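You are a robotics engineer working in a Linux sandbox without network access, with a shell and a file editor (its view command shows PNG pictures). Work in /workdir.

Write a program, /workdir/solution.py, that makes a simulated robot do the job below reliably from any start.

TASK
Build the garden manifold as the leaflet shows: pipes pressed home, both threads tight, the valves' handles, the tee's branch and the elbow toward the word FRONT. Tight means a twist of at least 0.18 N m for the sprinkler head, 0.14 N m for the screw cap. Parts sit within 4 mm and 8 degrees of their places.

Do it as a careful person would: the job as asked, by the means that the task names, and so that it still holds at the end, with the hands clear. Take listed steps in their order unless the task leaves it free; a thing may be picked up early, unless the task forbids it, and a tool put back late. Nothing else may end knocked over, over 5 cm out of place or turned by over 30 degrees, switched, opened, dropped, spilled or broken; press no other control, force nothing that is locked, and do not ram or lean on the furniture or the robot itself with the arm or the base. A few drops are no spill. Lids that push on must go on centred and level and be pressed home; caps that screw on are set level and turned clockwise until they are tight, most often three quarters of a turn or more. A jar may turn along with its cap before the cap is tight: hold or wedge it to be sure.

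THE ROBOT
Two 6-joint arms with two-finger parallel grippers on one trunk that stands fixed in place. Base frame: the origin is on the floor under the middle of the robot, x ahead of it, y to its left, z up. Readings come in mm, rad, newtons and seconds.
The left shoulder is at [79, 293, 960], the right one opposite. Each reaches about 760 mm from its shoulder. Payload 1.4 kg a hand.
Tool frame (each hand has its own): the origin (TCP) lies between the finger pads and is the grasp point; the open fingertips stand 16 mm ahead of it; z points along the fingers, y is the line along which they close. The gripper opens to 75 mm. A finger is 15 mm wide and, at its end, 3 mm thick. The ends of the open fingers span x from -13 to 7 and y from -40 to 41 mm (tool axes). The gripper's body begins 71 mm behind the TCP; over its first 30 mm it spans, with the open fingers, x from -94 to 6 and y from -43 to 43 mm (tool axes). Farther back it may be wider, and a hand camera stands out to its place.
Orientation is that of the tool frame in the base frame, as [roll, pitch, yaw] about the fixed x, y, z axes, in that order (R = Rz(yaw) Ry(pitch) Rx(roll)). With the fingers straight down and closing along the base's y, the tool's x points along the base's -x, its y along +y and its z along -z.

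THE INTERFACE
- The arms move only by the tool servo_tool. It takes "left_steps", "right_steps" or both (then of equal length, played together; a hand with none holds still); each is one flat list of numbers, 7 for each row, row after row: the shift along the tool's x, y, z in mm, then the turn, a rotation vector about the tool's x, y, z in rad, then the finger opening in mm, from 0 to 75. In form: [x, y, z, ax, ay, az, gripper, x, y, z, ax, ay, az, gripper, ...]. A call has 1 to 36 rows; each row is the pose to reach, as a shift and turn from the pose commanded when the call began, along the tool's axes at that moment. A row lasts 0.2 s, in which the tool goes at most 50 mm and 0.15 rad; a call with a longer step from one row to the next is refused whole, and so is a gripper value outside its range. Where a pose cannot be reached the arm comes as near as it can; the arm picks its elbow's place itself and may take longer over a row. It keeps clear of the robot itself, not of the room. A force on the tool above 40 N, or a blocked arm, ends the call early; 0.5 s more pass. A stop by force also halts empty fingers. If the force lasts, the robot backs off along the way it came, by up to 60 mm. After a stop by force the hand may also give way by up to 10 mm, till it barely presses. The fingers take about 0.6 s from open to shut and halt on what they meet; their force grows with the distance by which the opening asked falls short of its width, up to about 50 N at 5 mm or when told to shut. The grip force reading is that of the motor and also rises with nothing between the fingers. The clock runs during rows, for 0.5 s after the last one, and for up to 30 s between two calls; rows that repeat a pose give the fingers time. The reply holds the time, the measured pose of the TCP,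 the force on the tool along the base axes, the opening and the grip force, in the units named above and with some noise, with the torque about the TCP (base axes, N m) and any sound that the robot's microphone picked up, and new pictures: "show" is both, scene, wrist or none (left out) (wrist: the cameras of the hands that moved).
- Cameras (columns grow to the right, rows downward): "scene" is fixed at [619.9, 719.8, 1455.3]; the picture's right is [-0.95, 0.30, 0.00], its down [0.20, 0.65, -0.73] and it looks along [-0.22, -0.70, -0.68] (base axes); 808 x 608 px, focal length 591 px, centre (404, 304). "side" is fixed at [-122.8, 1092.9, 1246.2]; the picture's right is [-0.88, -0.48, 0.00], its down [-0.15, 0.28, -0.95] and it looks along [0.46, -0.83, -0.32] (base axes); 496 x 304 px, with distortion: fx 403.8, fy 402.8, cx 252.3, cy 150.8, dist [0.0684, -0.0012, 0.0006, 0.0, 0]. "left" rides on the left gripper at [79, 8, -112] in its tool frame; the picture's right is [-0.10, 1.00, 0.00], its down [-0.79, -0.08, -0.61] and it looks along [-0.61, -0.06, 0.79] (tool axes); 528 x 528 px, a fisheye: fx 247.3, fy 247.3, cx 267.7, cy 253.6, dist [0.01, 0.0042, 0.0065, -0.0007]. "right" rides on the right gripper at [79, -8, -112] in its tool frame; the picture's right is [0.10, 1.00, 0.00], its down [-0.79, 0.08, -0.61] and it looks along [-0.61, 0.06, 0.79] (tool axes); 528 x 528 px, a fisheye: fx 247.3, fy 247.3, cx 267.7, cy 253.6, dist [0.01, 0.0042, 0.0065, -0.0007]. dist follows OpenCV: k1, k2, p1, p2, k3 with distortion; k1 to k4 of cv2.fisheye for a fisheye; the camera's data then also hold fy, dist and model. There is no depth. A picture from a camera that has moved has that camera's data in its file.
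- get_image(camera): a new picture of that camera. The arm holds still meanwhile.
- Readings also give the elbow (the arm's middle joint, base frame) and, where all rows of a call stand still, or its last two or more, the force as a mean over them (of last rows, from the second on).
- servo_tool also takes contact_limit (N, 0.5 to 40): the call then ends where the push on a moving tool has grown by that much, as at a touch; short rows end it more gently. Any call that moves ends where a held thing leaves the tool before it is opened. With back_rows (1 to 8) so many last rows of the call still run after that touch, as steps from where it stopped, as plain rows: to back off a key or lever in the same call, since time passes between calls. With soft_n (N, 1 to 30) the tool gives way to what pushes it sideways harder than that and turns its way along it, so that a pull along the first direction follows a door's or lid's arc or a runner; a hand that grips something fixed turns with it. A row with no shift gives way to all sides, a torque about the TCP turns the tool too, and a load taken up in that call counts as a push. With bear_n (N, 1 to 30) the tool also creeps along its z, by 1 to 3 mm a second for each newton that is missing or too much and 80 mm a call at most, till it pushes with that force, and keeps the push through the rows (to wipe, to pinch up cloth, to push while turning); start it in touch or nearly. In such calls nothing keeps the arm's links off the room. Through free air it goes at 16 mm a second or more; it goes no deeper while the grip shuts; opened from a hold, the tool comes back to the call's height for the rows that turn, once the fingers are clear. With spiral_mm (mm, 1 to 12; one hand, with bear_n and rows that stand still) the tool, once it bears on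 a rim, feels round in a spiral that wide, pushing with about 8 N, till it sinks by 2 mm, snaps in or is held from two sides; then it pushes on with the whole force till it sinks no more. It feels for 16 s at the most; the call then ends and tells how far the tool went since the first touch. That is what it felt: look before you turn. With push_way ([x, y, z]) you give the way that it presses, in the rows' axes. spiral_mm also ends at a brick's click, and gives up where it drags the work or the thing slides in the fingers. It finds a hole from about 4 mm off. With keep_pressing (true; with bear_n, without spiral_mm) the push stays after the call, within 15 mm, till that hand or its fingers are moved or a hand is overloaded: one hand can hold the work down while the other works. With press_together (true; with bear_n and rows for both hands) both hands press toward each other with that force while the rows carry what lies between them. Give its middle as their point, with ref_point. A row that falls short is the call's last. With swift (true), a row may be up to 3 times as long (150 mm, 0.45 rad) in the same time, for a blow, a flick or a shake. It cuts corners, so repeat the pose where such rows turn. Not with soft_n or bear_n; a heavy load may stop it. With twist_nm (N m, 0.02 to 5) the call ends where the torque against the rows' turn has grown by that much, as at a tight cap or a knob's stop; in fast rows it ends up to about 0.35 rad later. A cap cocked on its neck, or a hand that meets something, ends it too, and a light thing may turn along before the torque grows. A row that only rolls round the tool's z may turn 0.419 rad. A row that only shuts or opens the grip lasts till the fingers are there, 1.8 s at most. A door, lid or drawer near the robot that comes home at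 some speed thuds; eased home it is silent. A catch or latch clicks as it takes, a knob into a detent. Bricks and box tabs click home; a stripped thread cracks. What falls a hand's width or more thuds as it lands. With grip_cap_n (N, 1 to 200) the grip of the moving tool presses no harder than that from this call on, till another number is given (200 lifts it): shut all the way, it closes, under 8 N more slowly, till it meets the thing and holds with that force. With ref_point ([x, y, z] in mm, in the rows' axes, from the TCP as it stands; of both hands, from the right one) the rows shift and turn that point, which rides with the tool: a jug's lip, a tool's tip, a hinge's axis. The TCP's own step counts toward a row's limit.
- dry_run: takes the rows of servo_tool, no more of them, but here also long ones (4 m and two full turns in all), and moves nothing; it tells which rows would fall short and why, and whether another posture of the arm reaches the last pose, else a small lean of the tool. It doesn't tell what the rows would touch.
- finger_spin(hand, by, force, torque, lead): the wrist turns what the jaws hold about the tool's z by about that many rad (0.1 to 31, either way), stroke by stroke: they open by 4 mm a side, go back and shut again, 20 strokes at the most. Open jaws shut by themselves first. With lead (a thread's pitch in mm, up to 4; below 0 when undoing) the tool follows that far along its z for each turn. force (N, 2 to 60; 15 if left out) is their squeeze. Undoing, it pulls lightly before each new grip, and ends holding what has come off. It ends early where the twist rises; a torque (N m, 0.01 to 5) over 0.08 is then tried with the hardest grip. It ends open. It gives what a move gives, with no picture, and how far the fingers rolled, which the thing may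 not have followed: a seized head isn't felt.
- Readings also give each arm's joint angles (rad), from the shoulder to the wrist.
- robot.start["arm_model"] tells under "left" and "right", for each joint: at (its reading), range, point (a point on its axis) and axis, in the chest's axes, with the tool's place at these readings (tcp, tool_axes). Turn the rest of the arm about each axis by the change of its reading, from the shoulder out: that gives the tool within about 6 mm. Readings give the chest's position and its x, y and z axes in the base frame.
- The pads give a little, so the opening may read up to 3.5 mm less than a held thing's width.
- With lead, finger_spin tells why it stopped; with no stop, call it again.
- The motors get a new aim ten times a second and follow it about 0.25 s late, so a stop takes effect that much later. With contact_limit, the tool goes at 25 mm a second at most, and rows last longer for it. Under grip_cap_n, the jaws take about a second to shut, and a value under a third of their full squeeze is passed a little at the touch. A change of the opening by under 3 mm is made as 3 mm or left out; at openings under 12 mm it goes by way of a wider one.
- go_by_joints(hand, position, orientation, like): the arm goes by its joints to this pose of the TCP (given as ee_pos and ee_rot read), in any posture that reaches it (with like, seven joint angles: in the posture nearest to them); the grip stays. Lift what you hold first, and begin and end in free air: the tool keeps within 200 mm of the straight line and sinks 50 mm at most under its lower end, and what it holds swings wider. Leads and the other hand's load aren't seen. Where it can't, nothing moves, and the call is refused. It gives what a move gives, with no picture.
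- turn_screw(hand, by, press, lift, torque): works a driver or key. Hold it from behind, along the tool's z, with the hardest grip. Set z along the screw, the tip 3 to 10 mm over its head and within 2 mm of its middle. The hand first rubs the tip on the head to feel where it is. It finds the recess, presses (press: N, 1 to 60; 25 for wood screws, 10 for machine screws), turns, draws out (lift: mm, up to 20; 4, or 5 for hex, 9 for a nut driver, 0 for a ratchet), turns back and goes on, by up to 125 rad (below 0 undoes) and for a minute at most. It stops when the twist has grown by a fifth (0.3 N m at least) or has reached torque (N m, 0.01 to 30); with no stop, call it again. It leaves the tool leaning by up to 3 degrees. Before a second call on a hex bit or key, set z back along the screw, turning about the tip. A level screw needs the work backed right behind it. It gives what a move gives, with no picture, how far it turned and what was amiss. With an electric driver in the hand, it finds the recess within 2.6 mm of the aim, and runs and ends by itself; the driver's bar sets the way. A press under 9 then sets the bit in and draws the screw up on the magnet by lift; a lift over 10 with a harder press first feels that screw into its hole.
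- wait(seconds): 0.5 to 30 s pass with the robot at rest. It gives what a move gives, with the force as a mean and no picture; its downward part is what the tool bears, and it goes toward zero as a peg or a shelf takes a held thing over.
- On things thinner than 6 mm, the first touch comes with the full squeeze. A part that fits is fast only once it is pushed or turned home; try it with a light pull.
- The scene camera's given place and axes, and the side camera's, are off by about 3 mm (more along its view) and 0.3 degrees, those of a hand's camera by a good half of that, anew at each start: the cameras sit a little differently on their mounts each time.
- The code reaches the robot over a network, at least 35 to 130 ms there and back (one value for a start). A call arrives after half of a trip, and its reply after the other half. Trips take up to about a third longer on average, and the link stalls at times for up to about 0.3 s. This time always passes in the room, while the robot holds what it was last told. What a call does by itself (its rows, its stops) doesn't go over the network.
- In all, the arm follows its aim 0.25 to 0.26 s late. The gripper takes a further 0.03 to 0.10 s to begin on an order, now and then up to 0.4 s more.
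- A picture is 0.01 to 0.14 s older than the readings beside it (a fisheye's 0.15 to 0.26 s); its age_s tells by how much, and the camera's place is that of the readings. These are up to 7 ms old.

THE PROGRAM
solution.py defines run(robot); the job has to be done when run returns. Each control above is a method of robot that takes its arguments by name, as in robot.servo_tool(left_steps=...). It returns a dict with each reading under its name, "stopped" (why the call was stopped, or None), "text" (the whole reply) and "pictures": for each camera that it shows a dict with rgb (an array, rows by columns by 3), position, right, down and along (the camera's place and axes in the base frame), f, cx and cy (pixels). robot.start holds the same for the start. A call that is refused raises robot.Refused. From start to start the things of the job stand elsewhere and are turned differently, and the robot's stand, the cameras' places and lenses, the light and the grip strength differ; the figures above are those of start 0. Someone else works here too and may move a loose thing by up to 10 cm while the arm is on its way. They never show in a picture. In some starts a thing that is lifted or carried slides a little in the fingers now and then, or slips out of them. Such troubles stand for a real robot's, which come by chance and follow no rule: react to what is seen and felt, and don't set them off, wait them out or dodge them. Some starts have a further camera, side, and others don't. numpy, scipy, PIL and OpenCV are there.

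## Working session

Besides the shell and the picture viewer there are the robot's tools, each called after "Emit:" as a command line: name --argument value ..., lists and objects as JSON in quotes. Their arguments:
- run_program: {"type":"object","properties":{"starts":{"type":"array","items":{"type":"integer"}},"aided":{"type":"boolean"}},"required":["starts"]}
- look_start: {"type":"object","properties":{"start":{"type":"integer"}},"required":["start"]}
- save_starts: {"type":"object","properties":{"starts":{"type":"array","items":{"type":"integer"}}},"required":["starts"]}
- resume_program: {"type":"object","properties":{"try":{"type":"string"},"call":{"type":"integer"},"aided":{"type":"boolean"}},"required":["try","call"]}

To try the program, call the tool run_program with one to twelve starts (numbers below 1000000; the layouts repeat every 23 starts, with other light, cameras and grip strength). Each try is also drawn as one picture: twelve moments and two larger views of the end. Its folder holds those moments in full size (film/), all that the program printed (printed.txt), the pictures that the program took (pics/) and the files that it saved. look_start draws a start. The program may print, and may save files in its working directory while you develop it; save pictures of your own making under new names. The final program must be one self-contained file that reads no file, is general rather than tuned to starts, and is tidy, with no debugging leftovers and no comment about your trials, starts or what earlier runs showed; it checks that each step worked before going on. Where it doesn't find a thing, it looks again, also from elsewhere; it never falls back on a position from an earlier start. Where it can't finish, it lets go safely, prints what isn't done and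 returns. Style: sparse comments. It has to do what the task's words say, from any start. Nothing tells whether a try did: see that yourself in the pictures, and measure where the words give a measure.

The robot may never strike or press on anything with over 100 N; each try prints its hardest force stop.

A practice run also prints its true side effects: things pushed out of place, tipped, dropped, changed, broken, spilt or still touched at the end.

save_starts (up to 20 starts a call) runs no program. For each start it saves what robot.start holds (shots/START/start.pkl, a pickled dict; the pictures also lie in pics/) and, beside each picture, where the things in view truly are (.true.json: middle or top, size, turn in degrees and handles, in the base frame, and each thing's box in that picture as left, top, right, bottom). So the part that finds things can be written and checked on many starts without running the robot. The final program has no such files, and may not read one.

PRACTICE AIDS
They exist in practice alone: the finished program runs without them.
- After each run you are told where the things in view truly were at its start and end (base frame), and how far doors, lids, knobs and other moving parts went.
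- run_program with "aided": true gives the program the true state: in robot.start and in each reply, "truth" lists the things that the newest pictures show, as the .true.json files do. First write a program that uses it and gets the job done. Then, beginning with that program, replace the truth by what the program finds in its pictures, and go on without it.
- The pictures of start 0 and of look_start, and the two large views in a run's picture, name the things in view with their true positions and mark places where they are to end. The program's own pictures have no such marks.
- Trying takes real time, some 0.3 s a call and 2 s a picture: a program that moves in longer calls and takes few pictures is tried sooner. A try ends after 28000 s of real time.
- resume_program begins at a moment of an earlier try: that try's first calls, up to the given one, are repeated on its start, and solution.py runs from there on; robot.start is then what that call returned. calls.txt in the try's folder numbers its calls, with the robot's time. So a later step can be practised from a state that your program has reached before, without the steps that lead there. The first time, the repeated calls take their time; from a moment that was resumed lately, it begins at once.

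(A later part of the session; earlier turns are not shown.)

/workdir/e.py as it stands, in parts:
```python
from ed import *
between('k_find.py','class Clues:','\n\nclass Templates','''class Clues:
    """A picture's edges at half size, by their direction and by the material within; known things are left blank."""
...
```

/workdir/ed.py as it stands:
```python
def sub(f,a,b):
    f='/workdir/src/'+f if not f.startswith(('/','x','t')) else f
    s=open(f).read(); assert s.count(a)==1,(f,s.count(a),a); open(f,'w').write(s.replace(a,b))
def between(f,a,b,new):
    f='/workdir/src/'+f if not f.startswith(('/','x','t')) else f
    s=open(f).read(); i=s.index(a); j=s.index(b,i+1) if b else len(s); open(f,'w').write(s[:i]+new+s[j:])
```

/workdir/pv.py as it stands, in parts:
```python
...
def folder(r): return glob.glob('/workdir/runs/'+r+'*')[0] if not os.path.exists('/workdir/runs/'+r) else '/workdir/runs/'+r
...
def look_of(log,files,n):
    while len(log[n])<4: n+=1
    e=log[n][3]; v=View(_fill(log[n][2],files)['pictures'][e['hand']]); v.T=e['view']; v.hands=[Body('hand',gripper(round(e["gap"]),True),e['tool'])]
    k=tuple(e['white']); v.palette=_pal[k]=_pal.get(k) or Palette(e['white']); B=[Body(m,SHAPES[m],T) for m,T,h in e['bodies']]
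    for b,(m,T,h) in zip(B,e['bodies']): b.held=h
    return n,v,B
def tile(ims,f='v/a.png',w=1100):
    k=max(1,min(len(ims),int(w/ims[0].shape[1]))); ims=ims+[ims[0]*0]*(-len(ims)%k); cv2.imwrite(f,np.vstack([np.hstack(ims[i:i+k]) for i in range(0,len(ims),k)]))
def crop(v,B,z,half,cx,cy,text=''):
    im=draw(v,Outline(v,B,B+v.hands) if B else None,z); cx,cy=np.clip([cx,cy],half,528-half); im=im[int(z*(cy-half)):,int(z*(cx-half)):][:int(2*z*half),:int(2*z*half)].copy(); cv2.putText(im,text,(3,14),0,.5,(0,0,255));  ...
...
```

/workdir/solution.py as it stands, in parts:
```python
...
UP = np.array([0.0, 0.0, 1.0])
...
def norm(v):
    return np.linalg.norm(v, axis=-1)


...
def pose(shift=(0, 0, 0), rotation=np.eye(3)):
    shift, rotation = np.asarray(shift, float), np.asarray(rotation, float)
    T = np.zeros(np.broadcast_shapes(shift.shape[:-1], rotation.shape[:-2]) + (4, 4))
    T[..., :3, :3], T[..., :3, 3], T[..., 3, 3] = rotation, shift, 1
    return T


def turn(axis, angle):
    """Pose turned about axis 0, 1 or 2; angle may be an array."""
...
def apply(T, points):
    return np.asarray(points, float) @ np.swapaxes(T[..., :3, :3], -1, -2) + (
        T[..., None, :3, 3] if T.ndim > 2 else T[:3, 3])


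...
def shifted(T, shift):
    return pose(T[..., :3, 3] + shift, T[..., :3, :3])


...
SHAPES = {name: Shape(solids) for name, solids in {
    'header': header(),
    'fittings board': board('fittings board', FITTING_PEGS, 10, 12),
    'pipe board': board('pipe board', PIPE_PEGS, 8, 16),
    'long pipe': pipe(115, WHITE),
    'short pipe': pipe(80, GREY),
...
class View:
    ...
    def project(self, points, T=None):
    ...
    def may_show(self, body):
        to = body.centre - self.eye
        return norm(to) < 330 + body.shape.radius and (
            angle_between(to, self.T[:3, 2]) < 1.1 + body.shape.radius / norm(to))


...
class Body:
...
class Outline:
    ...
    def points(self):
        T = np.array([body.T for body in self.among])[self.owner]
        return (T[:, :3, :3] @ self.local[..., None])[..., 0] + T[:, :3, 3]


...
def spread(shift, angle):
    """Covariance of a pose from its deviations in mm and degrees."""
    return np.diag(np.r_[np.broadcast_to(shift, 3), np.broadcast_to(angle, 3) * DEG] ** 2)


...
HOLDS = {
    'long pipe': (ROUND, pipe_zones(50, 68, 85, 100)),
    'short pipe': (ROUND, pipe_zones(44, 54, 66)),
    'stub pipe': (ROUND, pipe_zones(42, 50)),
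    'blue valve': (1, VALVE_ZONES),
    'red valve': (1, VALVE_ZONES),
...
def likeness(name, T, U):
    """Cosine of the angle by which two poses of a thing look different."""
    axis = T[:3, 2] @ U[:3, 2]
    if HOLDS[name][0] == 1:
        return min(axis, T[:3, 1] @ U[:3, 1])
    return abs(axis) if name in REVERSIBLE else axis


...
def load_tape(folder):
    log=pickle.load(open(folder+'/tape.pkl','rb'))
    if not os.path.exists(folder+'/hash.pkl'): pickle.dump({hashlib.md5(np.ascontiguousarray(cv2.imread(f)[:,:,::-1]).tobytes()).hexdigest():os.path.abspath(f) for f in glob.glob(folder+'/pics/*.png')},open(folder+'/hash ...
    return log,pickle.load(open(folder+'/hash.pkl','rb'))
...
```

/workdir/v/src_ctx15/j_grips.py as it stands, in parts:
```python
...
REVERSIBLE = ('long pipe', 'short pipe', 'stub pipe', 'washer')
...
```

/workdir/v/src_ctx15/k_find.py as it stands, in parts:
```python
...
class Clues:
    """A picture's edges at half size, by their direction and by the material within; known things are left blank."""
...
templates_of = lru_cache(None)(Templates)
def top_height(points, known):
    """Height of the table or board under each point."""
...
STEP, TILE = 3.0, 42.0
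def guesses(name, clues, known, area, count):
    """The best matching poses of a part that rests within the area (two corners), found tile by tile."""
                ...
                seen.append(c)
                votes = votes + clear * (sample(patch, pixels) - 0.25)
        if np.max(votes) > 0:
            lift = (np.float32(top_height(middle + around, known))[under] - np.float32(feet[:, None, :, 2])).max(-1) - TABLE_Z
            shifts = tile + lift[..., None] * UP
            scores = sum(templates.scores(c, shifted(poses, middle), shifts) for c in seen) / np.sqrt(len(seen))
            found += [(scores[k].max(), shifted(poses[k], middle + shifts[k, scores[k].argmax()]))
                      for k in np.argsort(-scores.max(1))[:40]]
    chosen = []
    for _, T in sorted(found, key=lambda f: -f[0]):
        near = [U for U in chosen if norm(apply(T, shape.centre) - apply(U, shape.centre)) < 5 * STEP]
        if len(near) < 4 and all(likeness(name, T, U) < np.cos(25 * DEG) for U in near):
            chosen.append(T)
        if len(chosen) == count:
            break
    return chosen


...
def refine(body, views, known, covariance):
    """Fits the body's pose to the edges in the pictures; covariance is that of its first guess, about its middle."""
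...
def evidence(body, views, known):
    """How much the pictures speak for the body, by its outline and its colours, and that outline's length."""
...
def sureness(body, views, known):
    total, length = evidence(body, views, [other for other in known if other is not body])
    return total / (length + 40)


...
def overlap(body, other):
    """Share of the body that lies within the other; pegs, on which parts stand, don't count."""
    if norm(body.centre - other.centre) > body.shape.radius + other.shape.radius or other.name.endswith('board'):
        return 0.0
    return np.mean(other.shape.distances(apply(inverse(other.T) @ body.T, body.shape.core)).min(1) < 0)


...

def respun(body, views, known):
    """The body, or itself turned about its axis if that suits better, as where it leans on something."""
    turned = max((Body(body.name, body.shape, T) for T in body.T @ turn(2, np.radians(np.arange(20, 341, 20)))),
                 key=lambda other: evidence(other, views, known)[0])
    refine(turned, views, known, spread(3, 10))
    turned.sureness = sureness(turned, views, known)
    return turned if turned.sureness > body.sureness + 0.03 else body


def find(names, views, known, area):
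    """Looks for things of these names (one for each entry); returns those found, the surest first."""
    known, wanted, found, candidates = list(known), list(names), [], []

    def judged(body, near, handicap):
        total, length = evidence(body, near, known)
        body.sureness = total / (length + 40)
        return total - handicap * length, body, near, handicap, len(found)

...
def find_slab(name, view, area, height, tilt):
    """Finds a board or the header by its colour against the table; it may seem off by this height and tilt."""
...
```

```bash
cd /workdir && cat src/m_cell.py src/j_grips.py; cat t55.py; cat go.sh mk.sh
```

```text
# ---------------------------------------------------------------- the work place: moving about and looking

FITTINGS = ['screw cap', 'adaptor', 'blue valve', 'red valve', 'tee', 'washer', 'sprinkler head', 'hose tail', 'elbow',
            'stop end']
PIPES = ['long pipe'] * 2 + ['short pipe'] * 2 + ['stub pipe'] * 3
GAZE = np.array([-0.17, 0, 0.985])
AT_REST = spread((2, 2, 0.4), (2, 2, 3))


def around(point, half):
    return np.array([point[:2] - half, point[:2] + half])


def gazing(arm, point, swing, tilt, distance):
    """Tool poses at which the hand's camera sees the point just over the fingertips."""
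    T = leaning(bearing(arm, point) + swing, tilt)
    return shifted(T, point - distance[:, None] * (T[:, :3, :3] @ GAZE) - (T @ arm.mount)[:, :3, 3])


class Cell:
    """Both arms and all that is known of the things before them."""

    def __init__(self, robot):
        self.world = World()
        self.arms = [Arm(robot, self.world, hand) for hand in SIDES]
        self.parts = [Body(name, SHAPES[name], np.eye(4)) for name in FITTINGS + PIPES]
        self.slabs = {name: Body(name, SHAPES[name], np.eye(4)) for name in SLABS}
        self.header, self.zones, self.spots, self.parked = self.slabs['header'], [], [], set()
        self.table, self.last_seen = np.array([[230.0, -650], [680, 650]]), {}
        self.watcher, self.just_found, self.ghosts, self.decoys = None, [], [], []
        self.trying, self.failed, self.slant = [], [], 0.3

    def other(self, arm):
        return self.arms[arm is self.arms[0]]

    def held(self, arm):
        return next((part for part in self.parts if part.holder is arm), None)

    def loose(self):
        return [part for part in self.parts if part in self.world.bodies and not part.holder]

    def obstacles(self, *but):
        """Things at rest, those that have got out of sight on the manifold, and the room kept free."""
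        bodies = self.world.bodies + [part for part in self.ghosts if part not in self.world.bodies]
        return [body for body in bodies if body not in but and not isinstance(body.holder, Arm)] + self.zones

    def in_way_of(self, arm):
        other = self.other(arm)
        return self.obstacles() + other.bulk(other.q, other.gap) + [part for part in self.parts if part.holder is other]

    def load(self, arm, opening=None):
        """Balls that cover the hand and what it holds."""
        part = self.held(arm)
        if part:
            return np.vstack([hand_balls(arm.gap), carried(inverse(arm.T) @ part.T, kind_of(part.name).skin)])
        return np.vstack([hand_balls(arm.gap), hand_balls(opening or arm.gap)])

    def travel(self, arm, T, opening=None, look=False, alone=True):
        """Takes the tool to T by a clear way; the other arm first makes room if this one is to be alone."""
        if alone:
            self.park(self.other(arm))
        goal, margin = arm.joints(T)
        if margin < 0:
            raise NoWay('out of reach of the %s arm' % arm.hand)
        path = path_to(arm, goal, self.load(arm, opening), self.in_way_of(arm), self.held(arm) and self.table[0, 0] + 25)
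        self.parked.discard(arm)
        if arm is self.watcher:
            self.watcher = None
        if not arm.follow(path, opening=opening, look=look) or arm.strained():
            raise Trouble('the %s arm was stopped on its way' % arm.hand)

    def park(self, arm):
        if arm not in self.parked:
            self.travel(arm, pose([270, 450 * SIDES[arm.hand], 1030]) @ leaning(0, 10 * DEG), alone=False)
            self.parked.add(arm)

    def park_both(self):
        with suppress(NoWay):
            self.park(self.arms[0])
        for arm in self.arms[::-1]:
            self.park(arm)

    def lookout(self, arm, point, swing, tilt, distance):
        """A pose from which the hand's camera has the point in plain view, if there is one."""
        far, tilts = (a.ravel() for a in np.meshgrid(distance + np.arange(0, 150, 20), tilt + np.arange(0, 0.8, 0.08),
                                                     indexing='ij'))
        T = gazing(arm, point, swing, tilts, far)
        q, margin = arm.joints(T)
        obstacles = self.in_way_of(arm)
        for k in np.flatnonzero(margin > 0.1):
            if room(arm, q[k:k + 1], self.load(arm, OPEN), obstacles) > 16:
                return T[k]

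    def stand_by(self, arm, part, *below):
        """Brings the other hand's camera to see the part, and the things below it, from the side."""
        other, point = self.other(arm), part.centre - 10 * UP
        if other is self.watcher or self.held(other):
            return
        swings, tilts, distances = (a.ravel() for a in np.meshgrid(np.arange(-1, 1.1, 0.2), np.arange(0.3, 1.5, 0.2),
                                                                   np.arange(170, 400, 35.0)))
        T = gazing(other, point, swings, tilts, distances)
        q, margin = other.joints(T)
        eyes = other.camera(T)[:, :3, 3]
        worth = (margin > 0.1) * norm(np.cross(unit(point - eyes), unit(point - arm.view.eye))) ** 2 / distances
        if part.name == 'washer':
            worth *= 0.1 + np.abs(unit(point - eyes)[:, 2])
        lowered = arm.joints(shifted(arm.T, -45 * UP) @ pose([0, 0, -15]))[0]
        working, load = arm.bulk(arm.q, 50) + arm.bulk(lowered, 50) + [part], self.load(other, OPEN)
        wide = load + [0, 0, 0, 10 + 3 * len(self.failed)]
        screens = self.obstacles(part, *below) + arm.bulk(arm.q, arm.gap)
        skin = apply(part.T, kind_of(part.name).skin[::5, :3])
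        targets, best = [skin, skin * [1, 1, 0] + (skin[:, 2].min() - 30) * UP], (0, None)
        for k in np.argsort(-worth):
            if worth[k] <= best[0]:
                break
            if room(other, q[k:k + 1], load, self.obstacles()) > 16 and room(other, q[k:k + 1], wide, working) > 20:
                shown = [np.mean(cast(screens, eyes[k], unit(points - eyes[k]))[0] > norm(points - eyes[k])) for points in targets]
                best = max(best, (worth[k] * shown[0] * (0.3 + 0.7 * shown[1]), k), key=lambda option: option[0])
        if best[0]:
            with suppress(NoWay):
                self.travel(other, T[best[1]], OPEN, alone=False)
                self.watcher = other

    def second_look(self, arm):
        """Adds the other hand's picture, if it stands by, to the one that this hand has just taken."""
        if self.watcher is not self.other(arm):
            return [arm.view]
        self.watcher.look()
        arm.view.T = arm.camera()
        return [arm.view, self.watcher.view]

    def try_view(self, arm, T, alone=True):
        with suppress(NoWay):
            self.travel(arm, T, None if self.held(arm) else OPEN, look=True, alone=alone)
            return True

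    def look_at(self, shots):
        """Pictures of places, each given as point, swing, tilt and distance."""
        taken = []
        for point, *how in shots:
            for arm in sorted(self.arms, key=lambda arm: norm(point - shoulder(arm.hand))):
                T = self.lookout(arm, point, *how)
                if T is not None and self.try_view(arm, T, point[1] * SIDES[arm.hand] < 150):
                    base = min((b for b in self.slabs.values() if b in self.world.bodies), key=lambda b: norm(b.centre - point))
                    taken.append((arm.view, base, inverse(base.T)))
                    break
        return [view.moved(base.T @ then) for view, base, then in taken]

    def sight(self, arm, body, seen):
        """Takes in a board or the header as found in the arm's last picture."""
        if body not in self.world.bodies:
            flat = pose([*seen.T[:2, 3], TABLE_Z]) @ turn(2, np.arctan2(seen.T[1, 0], seen.T[0, 0]))
            self.world.put(body, flat, spread((60, 60, 0.3), (0.15, 0.15, 20)))
        self.world.measure(body, seen.T, arm.sensitivity(camera=True), spread(3, 0.8))
        self.world.observe(arm, arm.view)

    def find_boards(self):
        names = ['pipe board', 'fittings board']
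        for x, y, z, sure in ((370, 330, 1000, 0.5), (350, 400, 1030, 0.45), (400, 280, 1020, 0.35), (320, 350, 980, 0.25)):
            seen = []
            for arm in self.arms:
                side = SIDES[arm.hand]
                self.travel(arm, pose([x, y * side, z]) @ leaning(0, 10 * DEG), OPEN, look=True, alone=False)
                seen.append([find_slab(name, arm.view, around(np.array([470, 370 * side]), 170), 10, 3.5) for name in names])
            pair = max([seen[0][0], seen[1][1]], [seen[0][1], seen[1][0]], key=lambda pair: sum(b.sureness for b in pair))
            if min(board.sureness for board in pair) > sure:
                break
        else:
            raise Trouble('the two boards were not found')
        for arm, board in zip(self.arms, pair):
            self.sight(arm, self.slabs[board.name], board)
        left, right = (self.slabs[board.name].T[:3, 3] for board in pair)
        self.table = np.array([[(left[0] + right[0]) / 2 - 168, right[1] - 185], [(left[0] + right[0]) / 2 + 160, left[1] + 190]])
        self.zones = surroundings(left, right)

    def find_header(self):
        """Finds the header with each hand in turn, and free spots on the table before it."""
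        area = np.array([[self.table[0, 0] + 80, -150], [self.table[1, 0] - 40, 170]])
        if self.header.slots is not None:
            area = around(self.header.T[:3, 3], 110)
        self.park_both()
        manifold = [part for part in self.parts if part.storey()]
        self.zones.append(Body('room', Shape(box(area[:, 0], area[:, 1] + [-170, 170], (TABLE_Z, self.summit()), UNKNOWN)), np.eye(4)))
        self.world.bodies = [body for body in self.world.bodies if body not in manifold + [self.header]]
        try:
            for arm in self.arms:
                any(self.spy_header(arm, area, swing) for swing in (0.5, 0.2, 0.8))
        finally:
            self.zones.pop()
            self.world.bodies += manifold
            self.world.refresh()
        if self.header not in self.world.bodies:
            raise Trouble('the header was not found')

    def spy_header(self, arm, area, swing):
        T = self.lookout(arm, np.r_[area.mean(0), TABLE_Z], swing * SIDES[arm.hand], 0.3, 340)
        if T is None or not self.try_view(arm, T):
            return False
        seen = find_slab('header', arm.view, area, 5, 1.5)
        if seen.sureness < 0.35 or (self.header in self.world.bodies and seen.T[:3, 0] @ self.header.T[:3, 0] < 0):
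            return False
        self.sight(arm, self.header, seen)
        self.spots = self.spots or self.free_spots(arm.view)
        return True

    def summit(self):
        return max([TABLE_Z + 95] + [apply(p.T, p.shape.points)[:, 2].max() for p in self.parts if isinstance(p.holder, Body)])

    def free_spots(self, view):
        ring = np.array([(x, y, 0) for x in range(-30, 31, 10) for y in range(-30, 31, 10)])
        spots = [np.array([x, y, TABLE_Z]) for x in self.table[0, 0] + np.array([45, 85, 130]) for y in range(-140, 211, 70)]
        return [spot for spot in spots if view.inside(view.project(spot + ring)).all()
                and np.mean(view.palette.suits(sample(view.rgb, view.project(spot + ring)), TABLE) > 0.03) > 0.8]

    def search(self, parts, area):
        """Looks for these parts within the area, and closer at those it is not sure of; returns the ones not found."""
        parts, area, inspected = list(parts), np.clip(area, *self.table), []
        for part in parts:
            self.world.forget(part)
        top = TABLE_Z + BOARD_TOP + 2 * max(part.shape.half.max() for part in parts)
        self.zones.append(Body('room', Shape(box(*area.T, (TABLE_Z, top), UNKNOWN)), np.eye(4)))
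        try:
            xs, ys = (np.linspace(low, high, 2 * max(2, round((high - low) / 140)) + 1)[1::2] for low, high in area.T)
            views = self.look_at([(np.array([x, y, TABLE_Z + 20]), self.slant * (-1) ** (i + j), 0.1 + 0.2 * (x > xs[0]), 200)
                                  for j, y in enumerate(ys) for i, x in enumerate(xs[::(-1) ** j])])
            for _ in range(5):
                doubtful = []
                for body in find([part.name for part in parts], views, self.world.bodies + self.decoys, area):
                    plain = body.T[2, 2] > 0.99 and body.T[2, 3] > TABLE_Z + 5 and body.sureness > 0.25
                    if plain or (body.sureness > 0.1 and any(norm(body.centre - point) < 30 for point in inspected)):
                        part = next(part for part in parts if part.name == body.name)
                        self.world.put(part, settled(body, self.world.bodies), about_middle(body, AT_REST))
                        self.ghosts = [ghost for ghost in self.ghosts if ghost is not part]
                        parts.remove(part)
                    elif all(norm(body.centre - point) >= 30 for point in inspected):
                        doubtful.append(body.centre)
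                if not doubtful:
                    break
                inspected += doubtful
                views += self.look_at([(point, swing, 0.45, 160) for point in doubtful for swing in (-0.8, 0.8)])
        finally:
            self.zones.pop()
        return parts

    def search_boards(self):
        for name, names in (('pipe board', PIPES), ('fittings board', FITTINGS)):
            board = self.slabs[name]
            half = np.abs(board.T[:2, :2]) @ board.shape.half[:2] + (45, 85)
            lost = self.search([part for part in self.parts if part.name in names], around(board.T[:3, 3], half))
            self.last_seen.update(dict.fromkeys(lost, board.centre))


# ---------------------------------------------------------------- ways to hold and to rest each part

ROUND, PLAY = 24, 16.0
EVERY_SPIN = tuple(range(0, 360, 15))
STRAYS = pose(np.array([(x, 0, z) for x in (-2.0, 2.0) for z in (-2.0, 2.5)]))


def zone(height, width, cost=0.0, spins=(0,), depths=(0, 7), y=0.0):
    return pose([0, y, height]), width, cost, spins, [(0, 0, depth) for depth in depths]


def pipe_zones(*heights):
    return [zone(height, 2 * PIPE, 0.004 * height, depths=(0, 7.5)) for height in heights]


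VALVE_ZONES = [zone(70.5, 2 * FITTING, 0.1, EVERY_SPIN, (3, 7)), zone(42, 37, 0.2, (90, 270), (5,))]
# each part's number of turns that look alike, and where the pads may take it
HOLDS = {
    'long pipe': (ROUND, pipe_zones(50, 68, 85, 100)),
    'short pipe': (ROUND, pipe_zones(44, 54, 66)),
    'stub pipe': (ROUND, pipe_zones(42, 50)),
    'blue valve': (1, VALVE_ZONES),
    'red valve': (1, VALVE_ZONES),
    'tee': (1, [zone(42, 2 * FITTING, 0, (90, 270), (0,)), zone(66, 2 * FITTING, 0.15, EVERY_SPIN, (3,)),
                zone(66, 2 * FITTING, 0.4, (0, 180), (8,)), zone(12, 2 * FITTING, 0.6, (0, 180), (8,))]),
    'elbow': (1, [zone(24, 2 * FITTING, 0, (90, 270)), zone(13, 2 * FITTING, 0.3, (0, 180), (4, 7)),
                  zone(28, 53.2, 0.6, (0, 180), (0, 4), -13.2)]),
    'adaptor': (6, [zone(28, 31, 0, (90,)), zone(11, 2 * FITTING, 0.5, (0, 15, 30, 45), (7,)),
                    zone(41, 19.4, 0.8, (0, 15, 30, 45), (10,))]),
    'hose tail': (ROUND, [zone(16, 2 * FITTING), zone(43, 14.2, 0.8, depths=(10,))]),
    'sprinkler head': (ROUND, [zone(10, 31.8, depths=(6, 9)), zone(14, 31.8, 0.3, depths=(6, 9))]),
    'screw cap': (ROUND, [zone(10, 31.2, depths=(6, 9)), zone(5, 31.2, 0.8, depths=(9,))]),
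    'stop end': (ROUND, [zone(15, 2 * FITTING, depths=(2, 7)), zone(8, 2 * FITTING, 0.8, depths=(7,))]),
    'washer': (ROUND, []),
}


REVERSIBLE = ('long pipe', 'short pipe', 'stub pipe', 'washer')
# how a part may come to lie (lean, and turn about its axis): steady ways, in which it may be set down, and others
STANDING, LYING, UPSIDE_DOWN = (0, 0), (90, 0), (180, 0)
VALVE_RESTS = [STANDING, (93, 15), (93, 165)], [UPSIDE_DOWN, (90, -90)]
RESTS = {
    'long pipe': ([STANDING, LYING], []),
    'short pipe': ([STANDING, LYING], []),
    'stub pipe': ([STANDING, LYING], []),
    'blue valve': VALVE_RESTS,
    'red valve': VALVE_RESTS,
    'tee': ([STANDING, LYING, (90, 180)], [UPSIDE_DOWN]),
    'elbow': ([LYING, (90, 180)], [STANDING, (15, 90)]),
    'adaptor': ([STANDING, (85, 0)], [(112, 0), UPSIDE_DOWN]),
    'hose tail': ([STANDING, LYING], [(104, 0), UPSIDE_DOWN]),
    'sprinkler head': ([STANDING, (101, 0)], [(25, 0), (163, 0)]),
    'screw cap': ([STANDING, LYING], [(28, 0), (152, 0), UPSIDE_DOWN]),
    'stop end': ([STANDING, LYING], [(25, 0), UPSIDE_DOWN]),
    'washer': ([STANDING], []),
}


def resting(name, ways):
    """The part's poses on a level top at height 0, with its middle over the origin."""
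    shape, poses = SHAPES[name], []
    for lean, spin in ways:
        T = turn(1, lean * DEG) @ turn(2, spin * DEG)
        poses.append(shifted(T, -np.r_[apply(T, shape.centre)[:2], apply(T, shape.points)[:, 2].min()]))
    return np.array(poses)


def wall_grips():
    """One finger goes into the washer's hole, down to its underside; taken across, the washer would squash."""
    tilts = np.arange(0, 61, 7.5) * DEG
    tips = pose(np.outer(np.interp(tilts, (0, 0.5, 0.8), (0.4, 4.5, 6.4)), (1, 0, 0)) + 15 * UP)
    grips = np.vstack([leaning(spin, tilts) @ inverse(tips) for spin in (0, np.pi)])
    return shifted(grips, [0, 12.3, 0] - apply(grips, FINGER[0][:4])[..., 2:].min(1) * UP)


class Kind:
    """All grips that suit a part, as tool poses in its frame."""

    def __init__(self, name):
        self.shape, (order, zones) = SHAPES[name], HOLDS[name]
        self.round, self.alike = order == ROUND, turn(2, np.arange(order) * 2 * np.pi / order)
        if name in REVERSIBLE:
            self.alike = np.vstack([self.alike, self.alike @ pose(2 * self.shape.centre[2] * UP) @ turn(1, np.pi)])
        self.skin = balls(self.shape.skin(7))
        itself, tilts = [Body(name, self.shape, np.eye(4))], np.arange(-150, 151, 7.5) * DEG
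        grips = list(wall_grips()) if name == 'washer' else []
        widths, costs = [4.3] * len(grips), [0.0] * len(grips)
        for frame, width, cost, spins, touches in zones:
            for spin, touch in product(spins, touches):
                G = frame @ leaning(spin * DEG, tilts) @ inverse(pose(touch))
                shut = clearance(carried(G, hand_balls(width + 3)), itself, -np.inf)
                wide = clearance(carried(G @ pose([0, 0, -12]), hand_balls(width + PLAY)), itself, -np.inf)
                palm = clearance(carried(G, np.array(PALM + CAMERA)), itself, -np.inf)
                # a finger that is a little off must not shut on a wider stretch of the part
                astray = clearance(carried(G[:, None] @ STRAYS, finger_balls(width)), itself, -np.inf).min(1)
                good = (shut > 1) & (wide > 2) & (palm > 5)
                grips += list(G[good])
                widths += [width] * good.sum()
                costs += list(cost + 0.02 * touch[2] - 0.4 * np.clip(astray[good] + 0.3, -2.5, 0))
        self.grips, self.widths, self.costs = np.array(grips), np.array(widths), np.array(costs)

    def squared(self, T):
        """T with a round part turned about its axis so that its y axis lies level."""
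        across = np.cross(UP, T[:3, 2])
        if not self.round or norm(across) < 0.15:
            return T
        return pose(T[:3, 3], np.column_stack([np.cross(unit(across), T[:3, 2]), unit(across), T[:3, 2]]))


kind_of = lru_cache(None)(Kind)
from pv import *
def both(run,calls,name='stop end'):
    log,files=load_tape(folder(run))
    for n in calls:
        n,v,B=look_of(log,files,n)
        S=[b for b in B if b.name==name]
        if not S: continue
        b=S[0]; others=[o for o in B if o is not b]; out=[]
        for flip in (0,1):
            c=Body(name,b.shape,b.T@pose(b.shape.centre)@turn(0,np.pi*flip)@pose(-b.shape.centre))
            refine(c,[v],others,spread((2,2,1),2)); t,l=evidence(c,[v],others); out.append('up%+.0f total %.0f len %.0f'%(c.T[2,2],t,l))
        print(run,n,*out)
if __name__=='__main__':
    both('034_start173',[844,845,848,852,1139,1146,1153])
#!/bin/bash
# go.sh [run call] [extra.py..]: traced solution.py, resumed if run and call are given
if [[ "$1" =~ ^[0-9] ]]; then echo "RESUME=('/workdir/runs/$1',$2)" > v/resume.py; shift 2; else echo "RESUME=()" > v/resume.py; fi
./mk.sh harness.py v/resume.py "$@" trace.py
#!/bin/bash
# mk.sh experiment.py : solution.py = src + experiment
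cat src/*.py > solution.py; for f in "$@"; do echo >> solution.py; echo >> solution.py; cat $f >> solution.py; done
python -c "import ast;ast.parse(open('solution.py').read())"
```

```bash
cd /workdir && cat pv.py t54.py; ./lg.sh 034_start172 500 520 | cut -c1-200 | head -60; cat src/a_geometry.py
```

```text
# pv.py run call[,call..] [zoom half cx cy] : wrist pictures of these calls; O=0 leaves out the overlay
from dv2 import *
exec(open('/workdir/harness.py').read())
def folder(r): return glob.glob('/workdir/runs/'+r+'*')[0] if not os.path.exists('/workdir/runs/'+r) else '/workdir/runs/'+r
_pal={}
def look_of(log,files,n):
    while len(log[n])<4: n+=1
    e=log[n][3]; v=View(_fill(log[n][2],files)['pictures'][e['hand']]); v.T=e['view']; v.hands=[Body('hand',gripper(round(e["gap"]),True),e['tool'])]
    k=tuple(e['white']); v.palette=_pal[k]=_pal.get(k) or Palette(e['white']); B=[Body(m,SHAPES[m],T) for m,T,h in e['bodies']]
    for b,(m,T,h) in zip(B,e['bodies']): b.held=h
    return n,v,B
def tile(ims,f='v/a.png',w=1100):
    k=max(1,min(len(ims),int(w/ims[0].shape[1]))); ims=ims+[ims[0]*0]*(-len(ims)%k); cv2.imwrite(f,np.vstack([np.hstack(ims[i:i+k]) for i in range(0,len(ims),k)]))
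def crop(v,B,z,half,cx,cy,text=''):
    im=draw(v,Outline(v,B,B+v.hands) if B else None,z); cx,cy=np.clip([cx,cy],half,528-half); im=im[int(z*(cy-half)):,int(z*(cx-half)):][:int(2*z*half),:int(2*z*half)].copy(); cv2.putText(im,text,(3,14),0,.5,(0,0,255)); return im
if __name__=='__main__':
    log,files=load_tape(folder(sys.argv[1])); z,half,cx,cy=[float(x) for x in (sys.argv[3:]+['2','80','267','220'][len(sys.argv)-3:])]; ims=[]
    for n in map(int,sys.argv[2].split(',')):
        n,v,B=look_of(log,files,n); ims.append(crop(v,B*(os.environ.get('O')!='0'),z,half,cx,cy,str(n)))
    tile(ims)
# t54.py run: replays the survey from the tape; memory and time
import resource,sys
exec(open('solution.py').read()); exec(open('harness.py').read())
mem('import'); log,files=load_tape('runs/'+sys.argv[1]); log={k:log[k] for k in range(40)}
class R:
    n=0; start=fill(log[0][2],files); Refused=KeyError
    def servo_tool(s,**a): s.n+=1; return fill(log[s.n][2],files)
j=Job(R()); mem('job'); j.find_boards(); mem('boards'); j.search_boards(); mem('search'); print([(p.name[:5],p.centre.round().tolist()) for p in j.loose()]); j.find_header(); mem('header')
for n in ('screw cap','elbow'):
    p=next(p for p in j.parts if p.name==n); resting_stations(j,Grips(p)); mem('rest '+n)
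501r travel<enter g0.0 F(0 -0 -0) Tz0.01 hand(12.4 -0.1 -6.0) s0 T(-39.9 -24.6 -102.9) t79 y-98.0
501r travel<enter g0.0 F(0 -0 -0) Tz0.01 hand(12.4 -0.1 -6.0) s0 T(-39.9 -24.6 -102.9) t79 y-98.0 STOP stopped in row 4 (right hand): the held thing left the tool; the command
(raised: the right arm was stopped on its way)
!!TROUBLE enter 501 the right arm was stopped on its way
>recover #501 t=1190 
502r recover<install g45.4 F(0 -1 -0) Tz0.01
503r travel<park g45.4 F(1 -1 1) Tz-0.04
>seek #503 t=1195 
>search 503 ['tee'] [[464.0, -509.0], [734.0, -239.0]]
504r travel<try_view g75.0 F(-3 -0 -1) Tz0.00
505r travel<try_view g75.0 F(3 -0 1) Tz0.02
506r travel<try_view g75.0 F(-2 0 -0) Tz-0.03
507r travel<try_view g75.0 F(-3 -0 -0) Tz-0.03
find tee(571 -408)3
508r travel<try_view g75.0 F(2 0 0) Tz0.02
509r travel<try_view g75.0 F(2 -0 -1) Tz-0.03
find tee(563 -402)-5
510r travel<try_view g75.0 F(-3 1 0) Tz-0.01
511r travel<try_view g75.0 F(3 -1 -0) Tz-0.01
find tee(562 -402)-6
searched 27s 511 missing ['tee'] 
>search 511 ['tee'] [[351.0, -545.0], [679.0, -186.0]]
512r travel<try_view g75.0 F(-1 -0 -0) Tz0.00
513r travel<try_view g75.0 F(-3 0 0) Tz0.02
514r travel<try_view g75.0 F(2 0 0) Tz0.00
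515r travel<try_view g75.0 F(1 1 -1) Tz-0.04
516r travel<try_view g75.0 F(1 1 -1) Tz0.00
517r travel<try_view g75.0 F(-3 -0 -1) Tz0.03
find tee(664 -183)-21
518r travel<try_view g75.0 F(2 1 1) Tz0.02
519r travel<try_view g75.0 F(0 -0 -0) Tz0.01
find tee(568 -406)2
520r travel<try_view g75.0 F(1 0 -1) Tz0.03
import re
from contextlib import suppress
from copy import copy
from functools import lru_cache
from itertools import product

import cv2
import numpy as np
from scipy.linalg import block_diag
from scipy.sparse.csgraph import dijkstra
from scipy.spatial import ConvexHull
from scipy.spatial.transform import Rotation

UP = np.array([0.0, 0.0, 1.0])
DEG = np.pi / 180


class Trouble(Exception):
    """A step has not worked."""


class NoWay(Trouble):
    """An arm cannot get to a pose."""


class Lost(Trouble):
    """A part is nowhere to be seen."""


# ---------------------------------------------------------------- rigid poses (4 x 4, mm)

def unit(v):
    v = np.asarray(v, float)
    return v / np.maximum(np.linalg.norm(v, axis=-1, keepdims=True), 1e-12)


def norm(v):
    return np.linalg.norm(v, axis=-1)


def dot(a, b):
    return np.einsum('...i,...i->...', a, b)


def wrap(angle):
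    return (angle + np.pi) % (2 * np.pi) - np.pi


def pose(shift=(0, 0, 0), rotation=np.eye(3)):
    shift, rotation = np.asarray(shift, float), np.asarray(rotation, float)
    T = np.zeros(np.broadcast_shapes(shift.shape[:-1], rotation.shape[:-2]) + (4, 4))
    T[..., :3, :3], T[..., :3, 3], T[..., 3, 3] = rotation, shift, 1
    return T


def turn(axis, angle):
    """Pose turned about axis 0, 1 or 2; angle may be an array."""
    angle = np.asarray(angle, float)
    T = np.zeros(angle.shape + (4, 4)) + np.eye(4)
    i, j = (axis + 1) % 3, (axis + 2) % 3
    T[..., i, i] = T[..., j, j] = np.cos(angle)
    T[..., j, i], T[..., i, j] = np.sin(angle), -np.sin(angle)
    return T


def inverse(T):
    R = np.swapaxes(T[..., :3, :3], -1, -2)
    return pose(-(R @ T[..., :3, 3:])[..., 0], R)


def apply(T, points):
    return np.asarray(points, float) @ np.swapaxes(T[..., :3, :3], -1, -2) + (
        T[..., None, :3, 3] if T.ndim > 2 else T[:3, 3])


def nudged(T, step):
    """T shifted by step[:3] and turned about its own origin by step[3:], in base axes."""
    return pose(T[..., :3, 3] + step[:3], Rotation.from_rotvec(step[3:]).as_matrix() @ T[..., :3, :3])


def offset(T, start):
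    """The step that nudges start into T."""
    return np.r_[T[:3, 3] - start[:3, 3], Rotation.from_matrix(T[:3, :3] @ start[:3, :3].T).as_rotvec()]


def shifted(T, shift):
    return pose(T[..., :3, 3] + shift, T[..., :3, :3])


def angle_between(a, b):
    return np.arccos(np.clip(dot(unit(a), unit(b)), -1, 1))
```

```bash
cd /workdir && cat > e2.py <<'EOF'
from ed import *
between('k_find.py','def respun(','def find(','''def tumbled(body, clues, known):
    """The best matching poses near the body's place, however askew, as of a thing that has fallen among others."""
    templates, shape = templates_of(body.name), body.shape
    spins = turn(2, np.radians(np.arange(0, 360, 20 if HOLDS[body.name][0] == 1 else 360)))
    poses = (templates.sides[:, None] @ spins).reshape(-1, 4, 4) @ pose(-shape.centre)
    depths = poses[:, 2, 3] + (poses[:, 2, :3] @ shape.points[::7].T).min(1)
    poses = shifted(poses, body.centre * [1, 1, 0] + np.outer(top_height(body.centre[None], known) - depths, UP))
    grid = np.stack(np.meshgrid(*[np.arange(-16, 17, 4)] * 2, np.arange(-4, 17, 4)), -1).reshape(-1, 3)
    clues = sorted((c for c in clues if c.view.may_show(body)), key=lambda c: norm(c.view.eye - body.centre))[:4]
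    options = []
    for some in np.array_split(poses, len(spins)):
        scores = sum(templates.scores(c, some, np.broadcast_to(grid, (len(some), *grid.shape))) for c in clues)
        options += zip(scores.max(1), shifted(some, grid[scores.argmax(1)]))
    return distinct(body.name, options, 8)


''')
sub('k_find.py','''    chosen = []
    for _, T in sorted(found, key=lambda f: -f[0]):
        near = [U for U in chosen if norm(apply(T, shape.centre) - apply(U, shape.centre)) < 5 * STEP]
''','''    return distinct(name, found, count)


def distinct(name, options, count):
    """Of poses with their scores, the best ones that are not much alike."""
    chosen, centre = [], SHAPES[name].centre
    for _, T in sorted(options, key=lambda option: -option[0]):
        near = [U for U in chosen if norm(apply(T, centre) - apply(U, centre)) < 5 * STEP]
''')
EOF
cat ed.py; python e2.py; ./mk.sh; cat > t58.py <<'EOF'
from pv import *
import time
exec(open('solution.py').read())
log,files=load_tape(folder('034_start172'))
V=[look_of(log,files,n) for n in range(504,512)]
views=[v for _,v,_ in V]; known=[b for b in V[-1][2] if b.name!='tee']
body=Body('tee',SHAPES['tee'],pose([562,-402,750])@pose(-SHAPES['tee'].centre))
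clues=[Clues(v,known) for v in views]
t=time.time(); P=tumbled(body,clues,known); print('t',time.time()-t)
best=[]
for T in P:
    b=Body('tee',SHAPES['tee'],T); near=[v for v in views if v.may_show(b)]; refine(b,near,known,spread(3,10)); s=sureness(b,near,known); best.append((s,b))
    print(b.centre.round(),np.degrees(np.arccos(b.T[2,2])).round(),b.T[:3,1].round(2),'%.2f'%s)
b=max(best,key=lambda x:x[0])[1]
ims=[]
for v in views[-4:]:
    c=v.project(b.centre[None])[0]; ims.append(crop(v,[b],2,70,*c))
tile(ims)
EOF
python t58.py
```

```text
def sub(f,a,b):
    f='/workdir/src/'+f if not f.startswith(('/','x','t')) else f
    s=open(f).read(); assert s.count(a)==1,(f,s.count(a),a); open(f,'w').write(s.replace(a,b))
def between(f,a,b,new):
    f='/workdir/src/'+f if not f.startswith(('/','x','t')) else f
    s=open(f).read(); i=s.index(a); j=s.index(b,i+1) if b else len(s); open(f,'w').write(s[:i]+new+s[j:])
t 4.34691309928894
[ 555. -402.  758.] 78.0 [ 0.2  -0.13  0.97] 0.37
[ 554. -408.  759.] 78.0 [0.24 0.31 0.92] 0.37
[ 556. -396.  761.] 78.0 [ 0.1  -0.6   0.79] 0.34
[ 554. -415.  764.] 78.0 [0.23 0.81 0.54] 0.32
[ 547. -401.  760.] 97.0 [ 0.12 -0.13  0.98] 0.16
[ 544. -412.  765.] 101.0 [0.22 0.74 0.64] 0.16
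[ 546. -394.  763.] 101.0 [ 0.07 -0.64  0.77] 0.17
[ 560. -392.  775.] 78.0 [-0.19 -0.94 -0.28] 0.25
```

View /workdir/v/a.png

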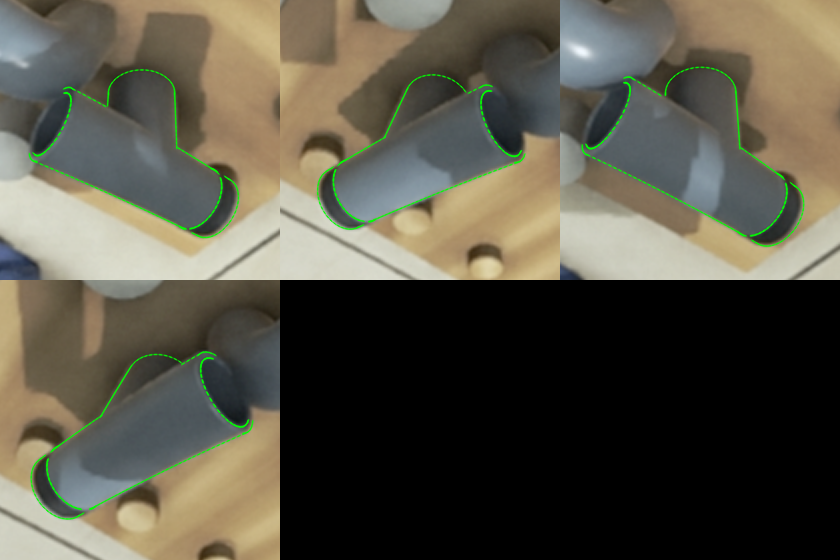

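```bash
cd /workdir && cat > e3.py <<'EOF'
from ed import *
between('k_find.py','def tumbled(','def find_slab(','''def tumbled(body, clues, known):
    """The best matching poses near the body's place, however askew, as of a thing that has fallen among others."""
    templates, shape = templates_of(body.name), body.shape
    spins = turn(2, np.radians(np.arange(0, 360, 20 if HOLDS[body.name][0] == 1 else 360)))
    poses = (templates.sides[:, None] @ spins).reshape(-1, 4, 4) @ pose(-shape.centre)
    depths = poses[:, 2, 3] + (poses[:, 2, :3] @ shape.points[::7].T).min(1)
    poses = shifted(poses, body.centre * [1, 1, 0] + np.outer(top_height(body.centre[None], known) - depths, UP))
    grid = np.stack(np.meshgrid(*[np.arange(-16, 17, 4)] * 2, np.arange(-4, 17, 4)), -1).reshape(-1, 3)
    clues = sorted(clues, key=lambda c: norm(c.view.eye - body.centre))[:4]
    options = []
    for some in np.array_split(poses, len(spins)):
        scores = sum(templates.scores(c, some, np.broadcast_to(grid, (len(some), *grid.shape))) for c in clues)
        options += zip(scores.max(1), shifted(some, grid[scores.argmax(1)]))
    return distinct(body.name, options, 8)


class Sighting(Body):
    """A thing as fitted to the pictures, from a guess with a covariance; a free fit has a handicap."""

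    def __init__(self, name, T, clues, known, covariance, handicap):
        super().__init__(name, SHAPES[name], T)
        self.clues, self.handicap = [c for c in clues if c.view.may_show(self)], handicap
        self.views = [c.view for c in self.clues]
        refine(self, self.views, known, covariance)
        self.judge(known)

    def judge(self, known):
        total, length = evidence(self, self.views, known)
        self.worth, self.sureness, self.among = total - self.handicap * length, total / (length + 40), len(known)

    def free_of(self, known):
        return all(overlap(self, other) <= 0.1 for other in known)

    def or_better(self, poses, known, covariance, handicap):
        rivals = [Sighting(self.name, T, self.clues, known, covariance, handicap) for T in poses]
        return max([self] + [rival for rival in rivals if rival.free_of(known)], key=lambda rival: rival.worth)

    def reconsidered(self, known):
        """Itself, or a pose that suits better: any at all if it is doubtful, end for end, or turned about its axis."""
        best, sided = self, HOLDS[self.name][0] == 1
        if self.sureness < 0.22 and self.clues and self.name != 'washer':
            best = best.or_better(tumbled(self, self.clues, known), known, LOOSE, 0.1)
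        if self.name not in REVERSIBLE:
            flips = pose(self.shape.centre) @ np.array([turn(1, np.pi), turn(0, np.pi)][:1 + sided]) @ pose(-self.shape.centre)
            best = best.or_better(best.T @ flips, known, LEVEL, best.handicap + 0.01)
        if sided and best.T[2, 2] < 0.99:
            turned = max(best.T @ turn(2, np.radians(np.arange(20, 341, 20))),
                         key=lambda T: evidence(Body(self.name, self.shape, T), best.views, known)[0])
            best = best.or_better([turned], known, LOOSE, best.handicap + 0.03)
        best.sureness -= max(best.handicap - 0.05, 0)
        return best


def find(names, views, known, area):
    """Looks for things of these names (one for each entry); returns those found, the surest first."""
    known, wanted, found, clues = list(known), list(names), [], [Clues(view, known) for view in views]
    candidates = [Sighting(name, T, clues, known, *freedom) for name in dict.fromkeys(names)
                  for T in guesses(name, clues, known, area, 8 + 4 * names.count(name)) for freedom in ((LEVEL, 0), (LOOSE, 0.04))]
    while candidates and wanted:
        candidates.sort(key=lambda body: body.worth)
        body = candidates.pop()
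        if body.name not in wanted or not body.free_of(known):
            continue
        if body.among < len(known):
            body.judge(known)
            candidates.append(body)
        else:
            found.append(body.reconsidered(known))
            known.append(found[-1])
            wanted.remove(body.name)
    return found


''')
between('k_find.py','# how far a thing may be from where it was guessed','def tumbled(','''LEVEL, LOOSE = spread((3, 3, 0.7), (1.5, 1.5, 10)), spread(3, 10)


''')
EOF
python e3.py; ./mk.sh; grep -n "class Body" -A28 src/b_shapes.py src/g_world.py | head -50; grep -n "^>search\|^searched" runs/034_start173/out.txt | head -4 | cut -c1-150; ./lg.sh 034_start173 0 24 | cut -c1-220; grep -n "find" trace.py
```

```text
4:>search 2 ['long pipe', 'long pipe', 'short pipe', 'short pipe', 'stub pipe', 'stub pipe', 'stub pipe'] [[256.0, 148.0], [610.0, 472.0]]
16:>search 10 ['screw cap', 'adaptor', 'blue valve', 'red valve', 'tee', 'washer', 'sprinkler head', 'hose tail', 'elbow', 'stop end'] [[238.0, -614.0
1409:>search 1139 ['stop end'] [[243.0, -127.0], [363.0, -7.0]]
1447:>search 1162 ['stop end'] [[207.0, -635.0], [477.0, -365.0]]
>find_boards #0 t=0 
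1l travel<find_boards g74.9 F(0 0 -0) Tz0.00
2r travel<find_boards g74.9 F(0 -1 0) Tz-0.03
>search 2 ['long pipe', 'long pipe', 'short pipe', 'short pipe', 'stub pipe', 'stub pipe', 'stub pipe'] [[256.0, 148.0], [610.0, 472.0]]
3l travel<try_view g74.9 F(0 0 0) Tz0.01
4l travel<try_view g74.9 F(-2 -0 0) Tz0.05
5l travel<try_view g74.9 F(0 -0 0) Tz-0.01
6l travel<try_view g74.9 F(-0 0 -0) Tz-0.01
find long (491 262)45 long (522 327)49 short(428 261)45 stub (396 325)46 stub (382 279)24 short(473 300)19 stub (332 324)46
7l travel<try_view g74.9 F(2 1 1) Tz0.01
8l travel<try_view g74.9 F(-2 1 0) Tz-0.01
9l travel<try_view g74.9 F(-1 -0 -1) Tz0.03
10l travel<try_view g74.9 F(-1 1 -0) Tz-0.03
find stub (382 279)28 short(472 300)18
searched 26s 10 missing [] long (491 262 786); long (522 327 786); short(427 261 769); short(472 300 739)(0.9 0.4 -0.0); stub (396 325 760); stub (333 324 760); stub (382 279 
>search 10 ['screw cap', 'adaptor', 'blue valve', 'red valve', 'tee', 'washer', 'sprinkler head', 'hose tail', 'elbow', 'stop end'] [[238.0, -614.0], [587.0, -213.0]]
11r travel<try_view g74.9 F(-1 0 0) Tz-0.02
12r travel<try_view g74.9 F(-3 0 0) Tz0.01
13r travel<try_view g74.9 F(2 0 -1) Tz-0.01
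14r travel<try_view g74.9 F(2 0 1) Tz-0.02
15r travel<try_view g74.9 F(2 1 0) Tz0.06
16r travel<try_view g74.9 F(-2 -0 -1) Tz0.00
find red v(500 -412)51 blue (500 -357)55 tee(494 -467)60 sprin(323 -412)60 hose (415 -385)49 adapt(415 -329)45 elbow(400 -440)39 stop (482 -579)52 screw(323 -467)51 washe(323 
17r travel<try_view g74.9 F(-2 0 -0) Tz0.04
18r travel<try_view g74.9 F(1 0 0) Tz-0.01
19r travel<try_view g74.9 F(1 -0 0) Tz0.01
20r travel<try_view g74.9 F(1 0 0) Tz-0.02
find stop (482 -578)45 washe(323 -357)27
searched 89s 20 missing [] screw(323 -467 738); adapt(415 -329 752); blue (499 -357 767); red v(500 -412 767); tee(495 -467 768); washe(323 -357 738); sprin(323 -412 752); hos
>find_header #20 t=134 
21l travel<park g74.9 F(-1 0 -0) Tz0.06
22r travel<park g74.9 F(-1 2 -1) Tz0.04
23l travel<try_view g74.9 F(-2 2 -1) Tz-0.01
24l travel<park g74.9 F(3 0 1) Tz0.02
28:for _n in ('find_boards','find_header','enter','hook_on','press_home','screw_tight','seat_washer','regain','recover','seek','leave','regrip','withdraw','inspect','put_away'):
35:_ff=Job.find_fitted
38:Job.find_fitted=_ff2
44:_find=find
45:def find(*a):
46:    r=_find(*a); print('   find',' '.join('%s%s%d'%(b.name[:5],_f(b.centre[:2],0),100*b.sureness) for b in r)); return r
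```

```bash
cd /workdir && grep -n "class Body" -A22 src/*.py | cut -d- -f3- | head -30; cat > t59.py <<'EOF'
# t59.py runs..: the survey's finds again, from the taped views, against the run's own result
from pv import *
import time,re
exec(open('solution.py').read())
for run in sys.argv[1:]:
    log,files=load_tape(folder(run)); text=open(folder(run)+'/out.txt').read()
    for m in list(re.finditer(r'>search (\d+) (\[.*?\]) (\[\[.*?\]\])\n(.*?)searched \d+s (\d+)',text,re.S))[:2]:
        a,names,area,b=int(m[1]),eval(m[2]),np.array(eval(m[3])),int(m[5])
        first=int(re.findall(r'^(\d+)[lr] ',m[4].split('   find')[0],re.M)[-1])
        final=[o for o in look_of(log,files,b+1)[2] if o.name in names]
        for last in sorted({first,b}):
            V=[look_of(log,files,n) for n in range(a+1,last+1) if len(log[n])>3]
            known=[o for o in V[-1][2] if o.name.endswith('board')]
            t=time.time(); r=find(names,[v for _,v,_ in V],known,area); out=[]
            for o in r:
                f=min([f for f in final if f.name==o.name],key=lambda f:norm(f.centre-o.centre),default=None)
                if f is None or norm(f.centre-o.centre)>5 or likeness(o.name,o.T,f.T)<0.97: out.append('%s s%.2f h%.2f up%.2f'%(o.name,o.sureness,o.handicap,o.T[2,2])+('' if f is None else ' was %.2f d%.0f lk%.2f'%(f.T[2,2],norm(f.centre-o.centre),likeness(o.name,o.T,f.T))))
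            print(run,last,'%.0fs'%(time.time()-t),out,flush=True)
EOF
(python t59.py 034_start173 034_start177 034_start162 034_start164 034_start166 > v/a.txt 2>&1 &  python t59.py 034_start167 034_start172 034_start179 034_start181 034_start183 > v/b.txt 2>&1; wait) ; cat v/a.txt v/b.txt
```

```text
src/d_outline.py:8:class Body:
    def __init__(self, name, shape, T, holder=None):
        self.name, self.shape, self.T, self.holder = name, shape, T, holder
        self.slots = self.anchor = None
        self.sureness = 0.0

    @property
    def centre(self):
        return apply(self.T, self.shape.centre)

    def storey(self):
        return self.holder.storey() + 1 if isinstance(self.holder, Body) else 0


def cast(bodies, eye, rays):
    """Distance, body and material that each ray meets first; the background is body -1."""
    distance, owner, material = np.full(len(rays), np.inf), np.full(len(rays), -1), np.full(len(rays), UNKNOWN)
    for k, body in enumerate(bodies):
        to = body.centre - eye
        reach = to @ to - body.shape.radius ** 2 - 1
        near = np.flatnonzero(rays @ to > np.sqrt(reach)) if reach > 0 else np.arange(len(rays))
        if len(near):
            R = body.T[:3, :3]
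Traceback (most recent call last):
  File "/workdir/t59.py", line 9, in <module>
    first=int(re.findall(r'^(\d+)[lr] ',m[4].split('   find')[0],re.M)[-1])
              ~~~~~~~~~~~~~~~~~~~~~~~~~~~~~~~~~~~~~~~~~~~~~~~~~~~~~~~~^^^^
IndexError: list index out of range
Traceback (most recent call last):
  File "/workdir/t59.py", line 9, in <module>
    first=int(re.findall(r'^(\d+)[lr] ',m[4].split('   find')[0],re.M)[-1])
              ~~~~~~~~~~~~~~~~~~~~~~~~~~~~~~~~~~~~~~~~~~~~~~~~~~~~~~~~^^^^
IndexError: list index out of range
```

```bash
cd /workdir && sed -i "s/r'^(\\\\d+)\[lr\] '/r'^ *(\\\\d+)[lr] '/" t59.py && grep -n findall t59.py | cut -c1-120; sed -n 5,6p runs/034_start173/out.txt | cat -A | cut -c1-80
(python t59.py 034_start173 034_start177 034_start162 034_start164 034_start166 > v/a.txt 2>&1 &  python t59.py 034_start167 034_start172 034_start179 034_start181 034_start183 > v/b.txt 2>&1; wait) ; cat v/a.txt v/b.txt
```

```text
9:        first=int(re.findall(r'^ *(\d+)[lr] ',m[4].split('   find')[0],re.M)[-1])
    3l travel<try_view g74.9 F(0 0 0) Tz0.01$
    4l travel<try_view g74.9 F(-2 -0 0) Tz0.05$
Still running in the background as job /tmp/bash_jobs.1000/43fb3b7c878b (pid 14383).
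```

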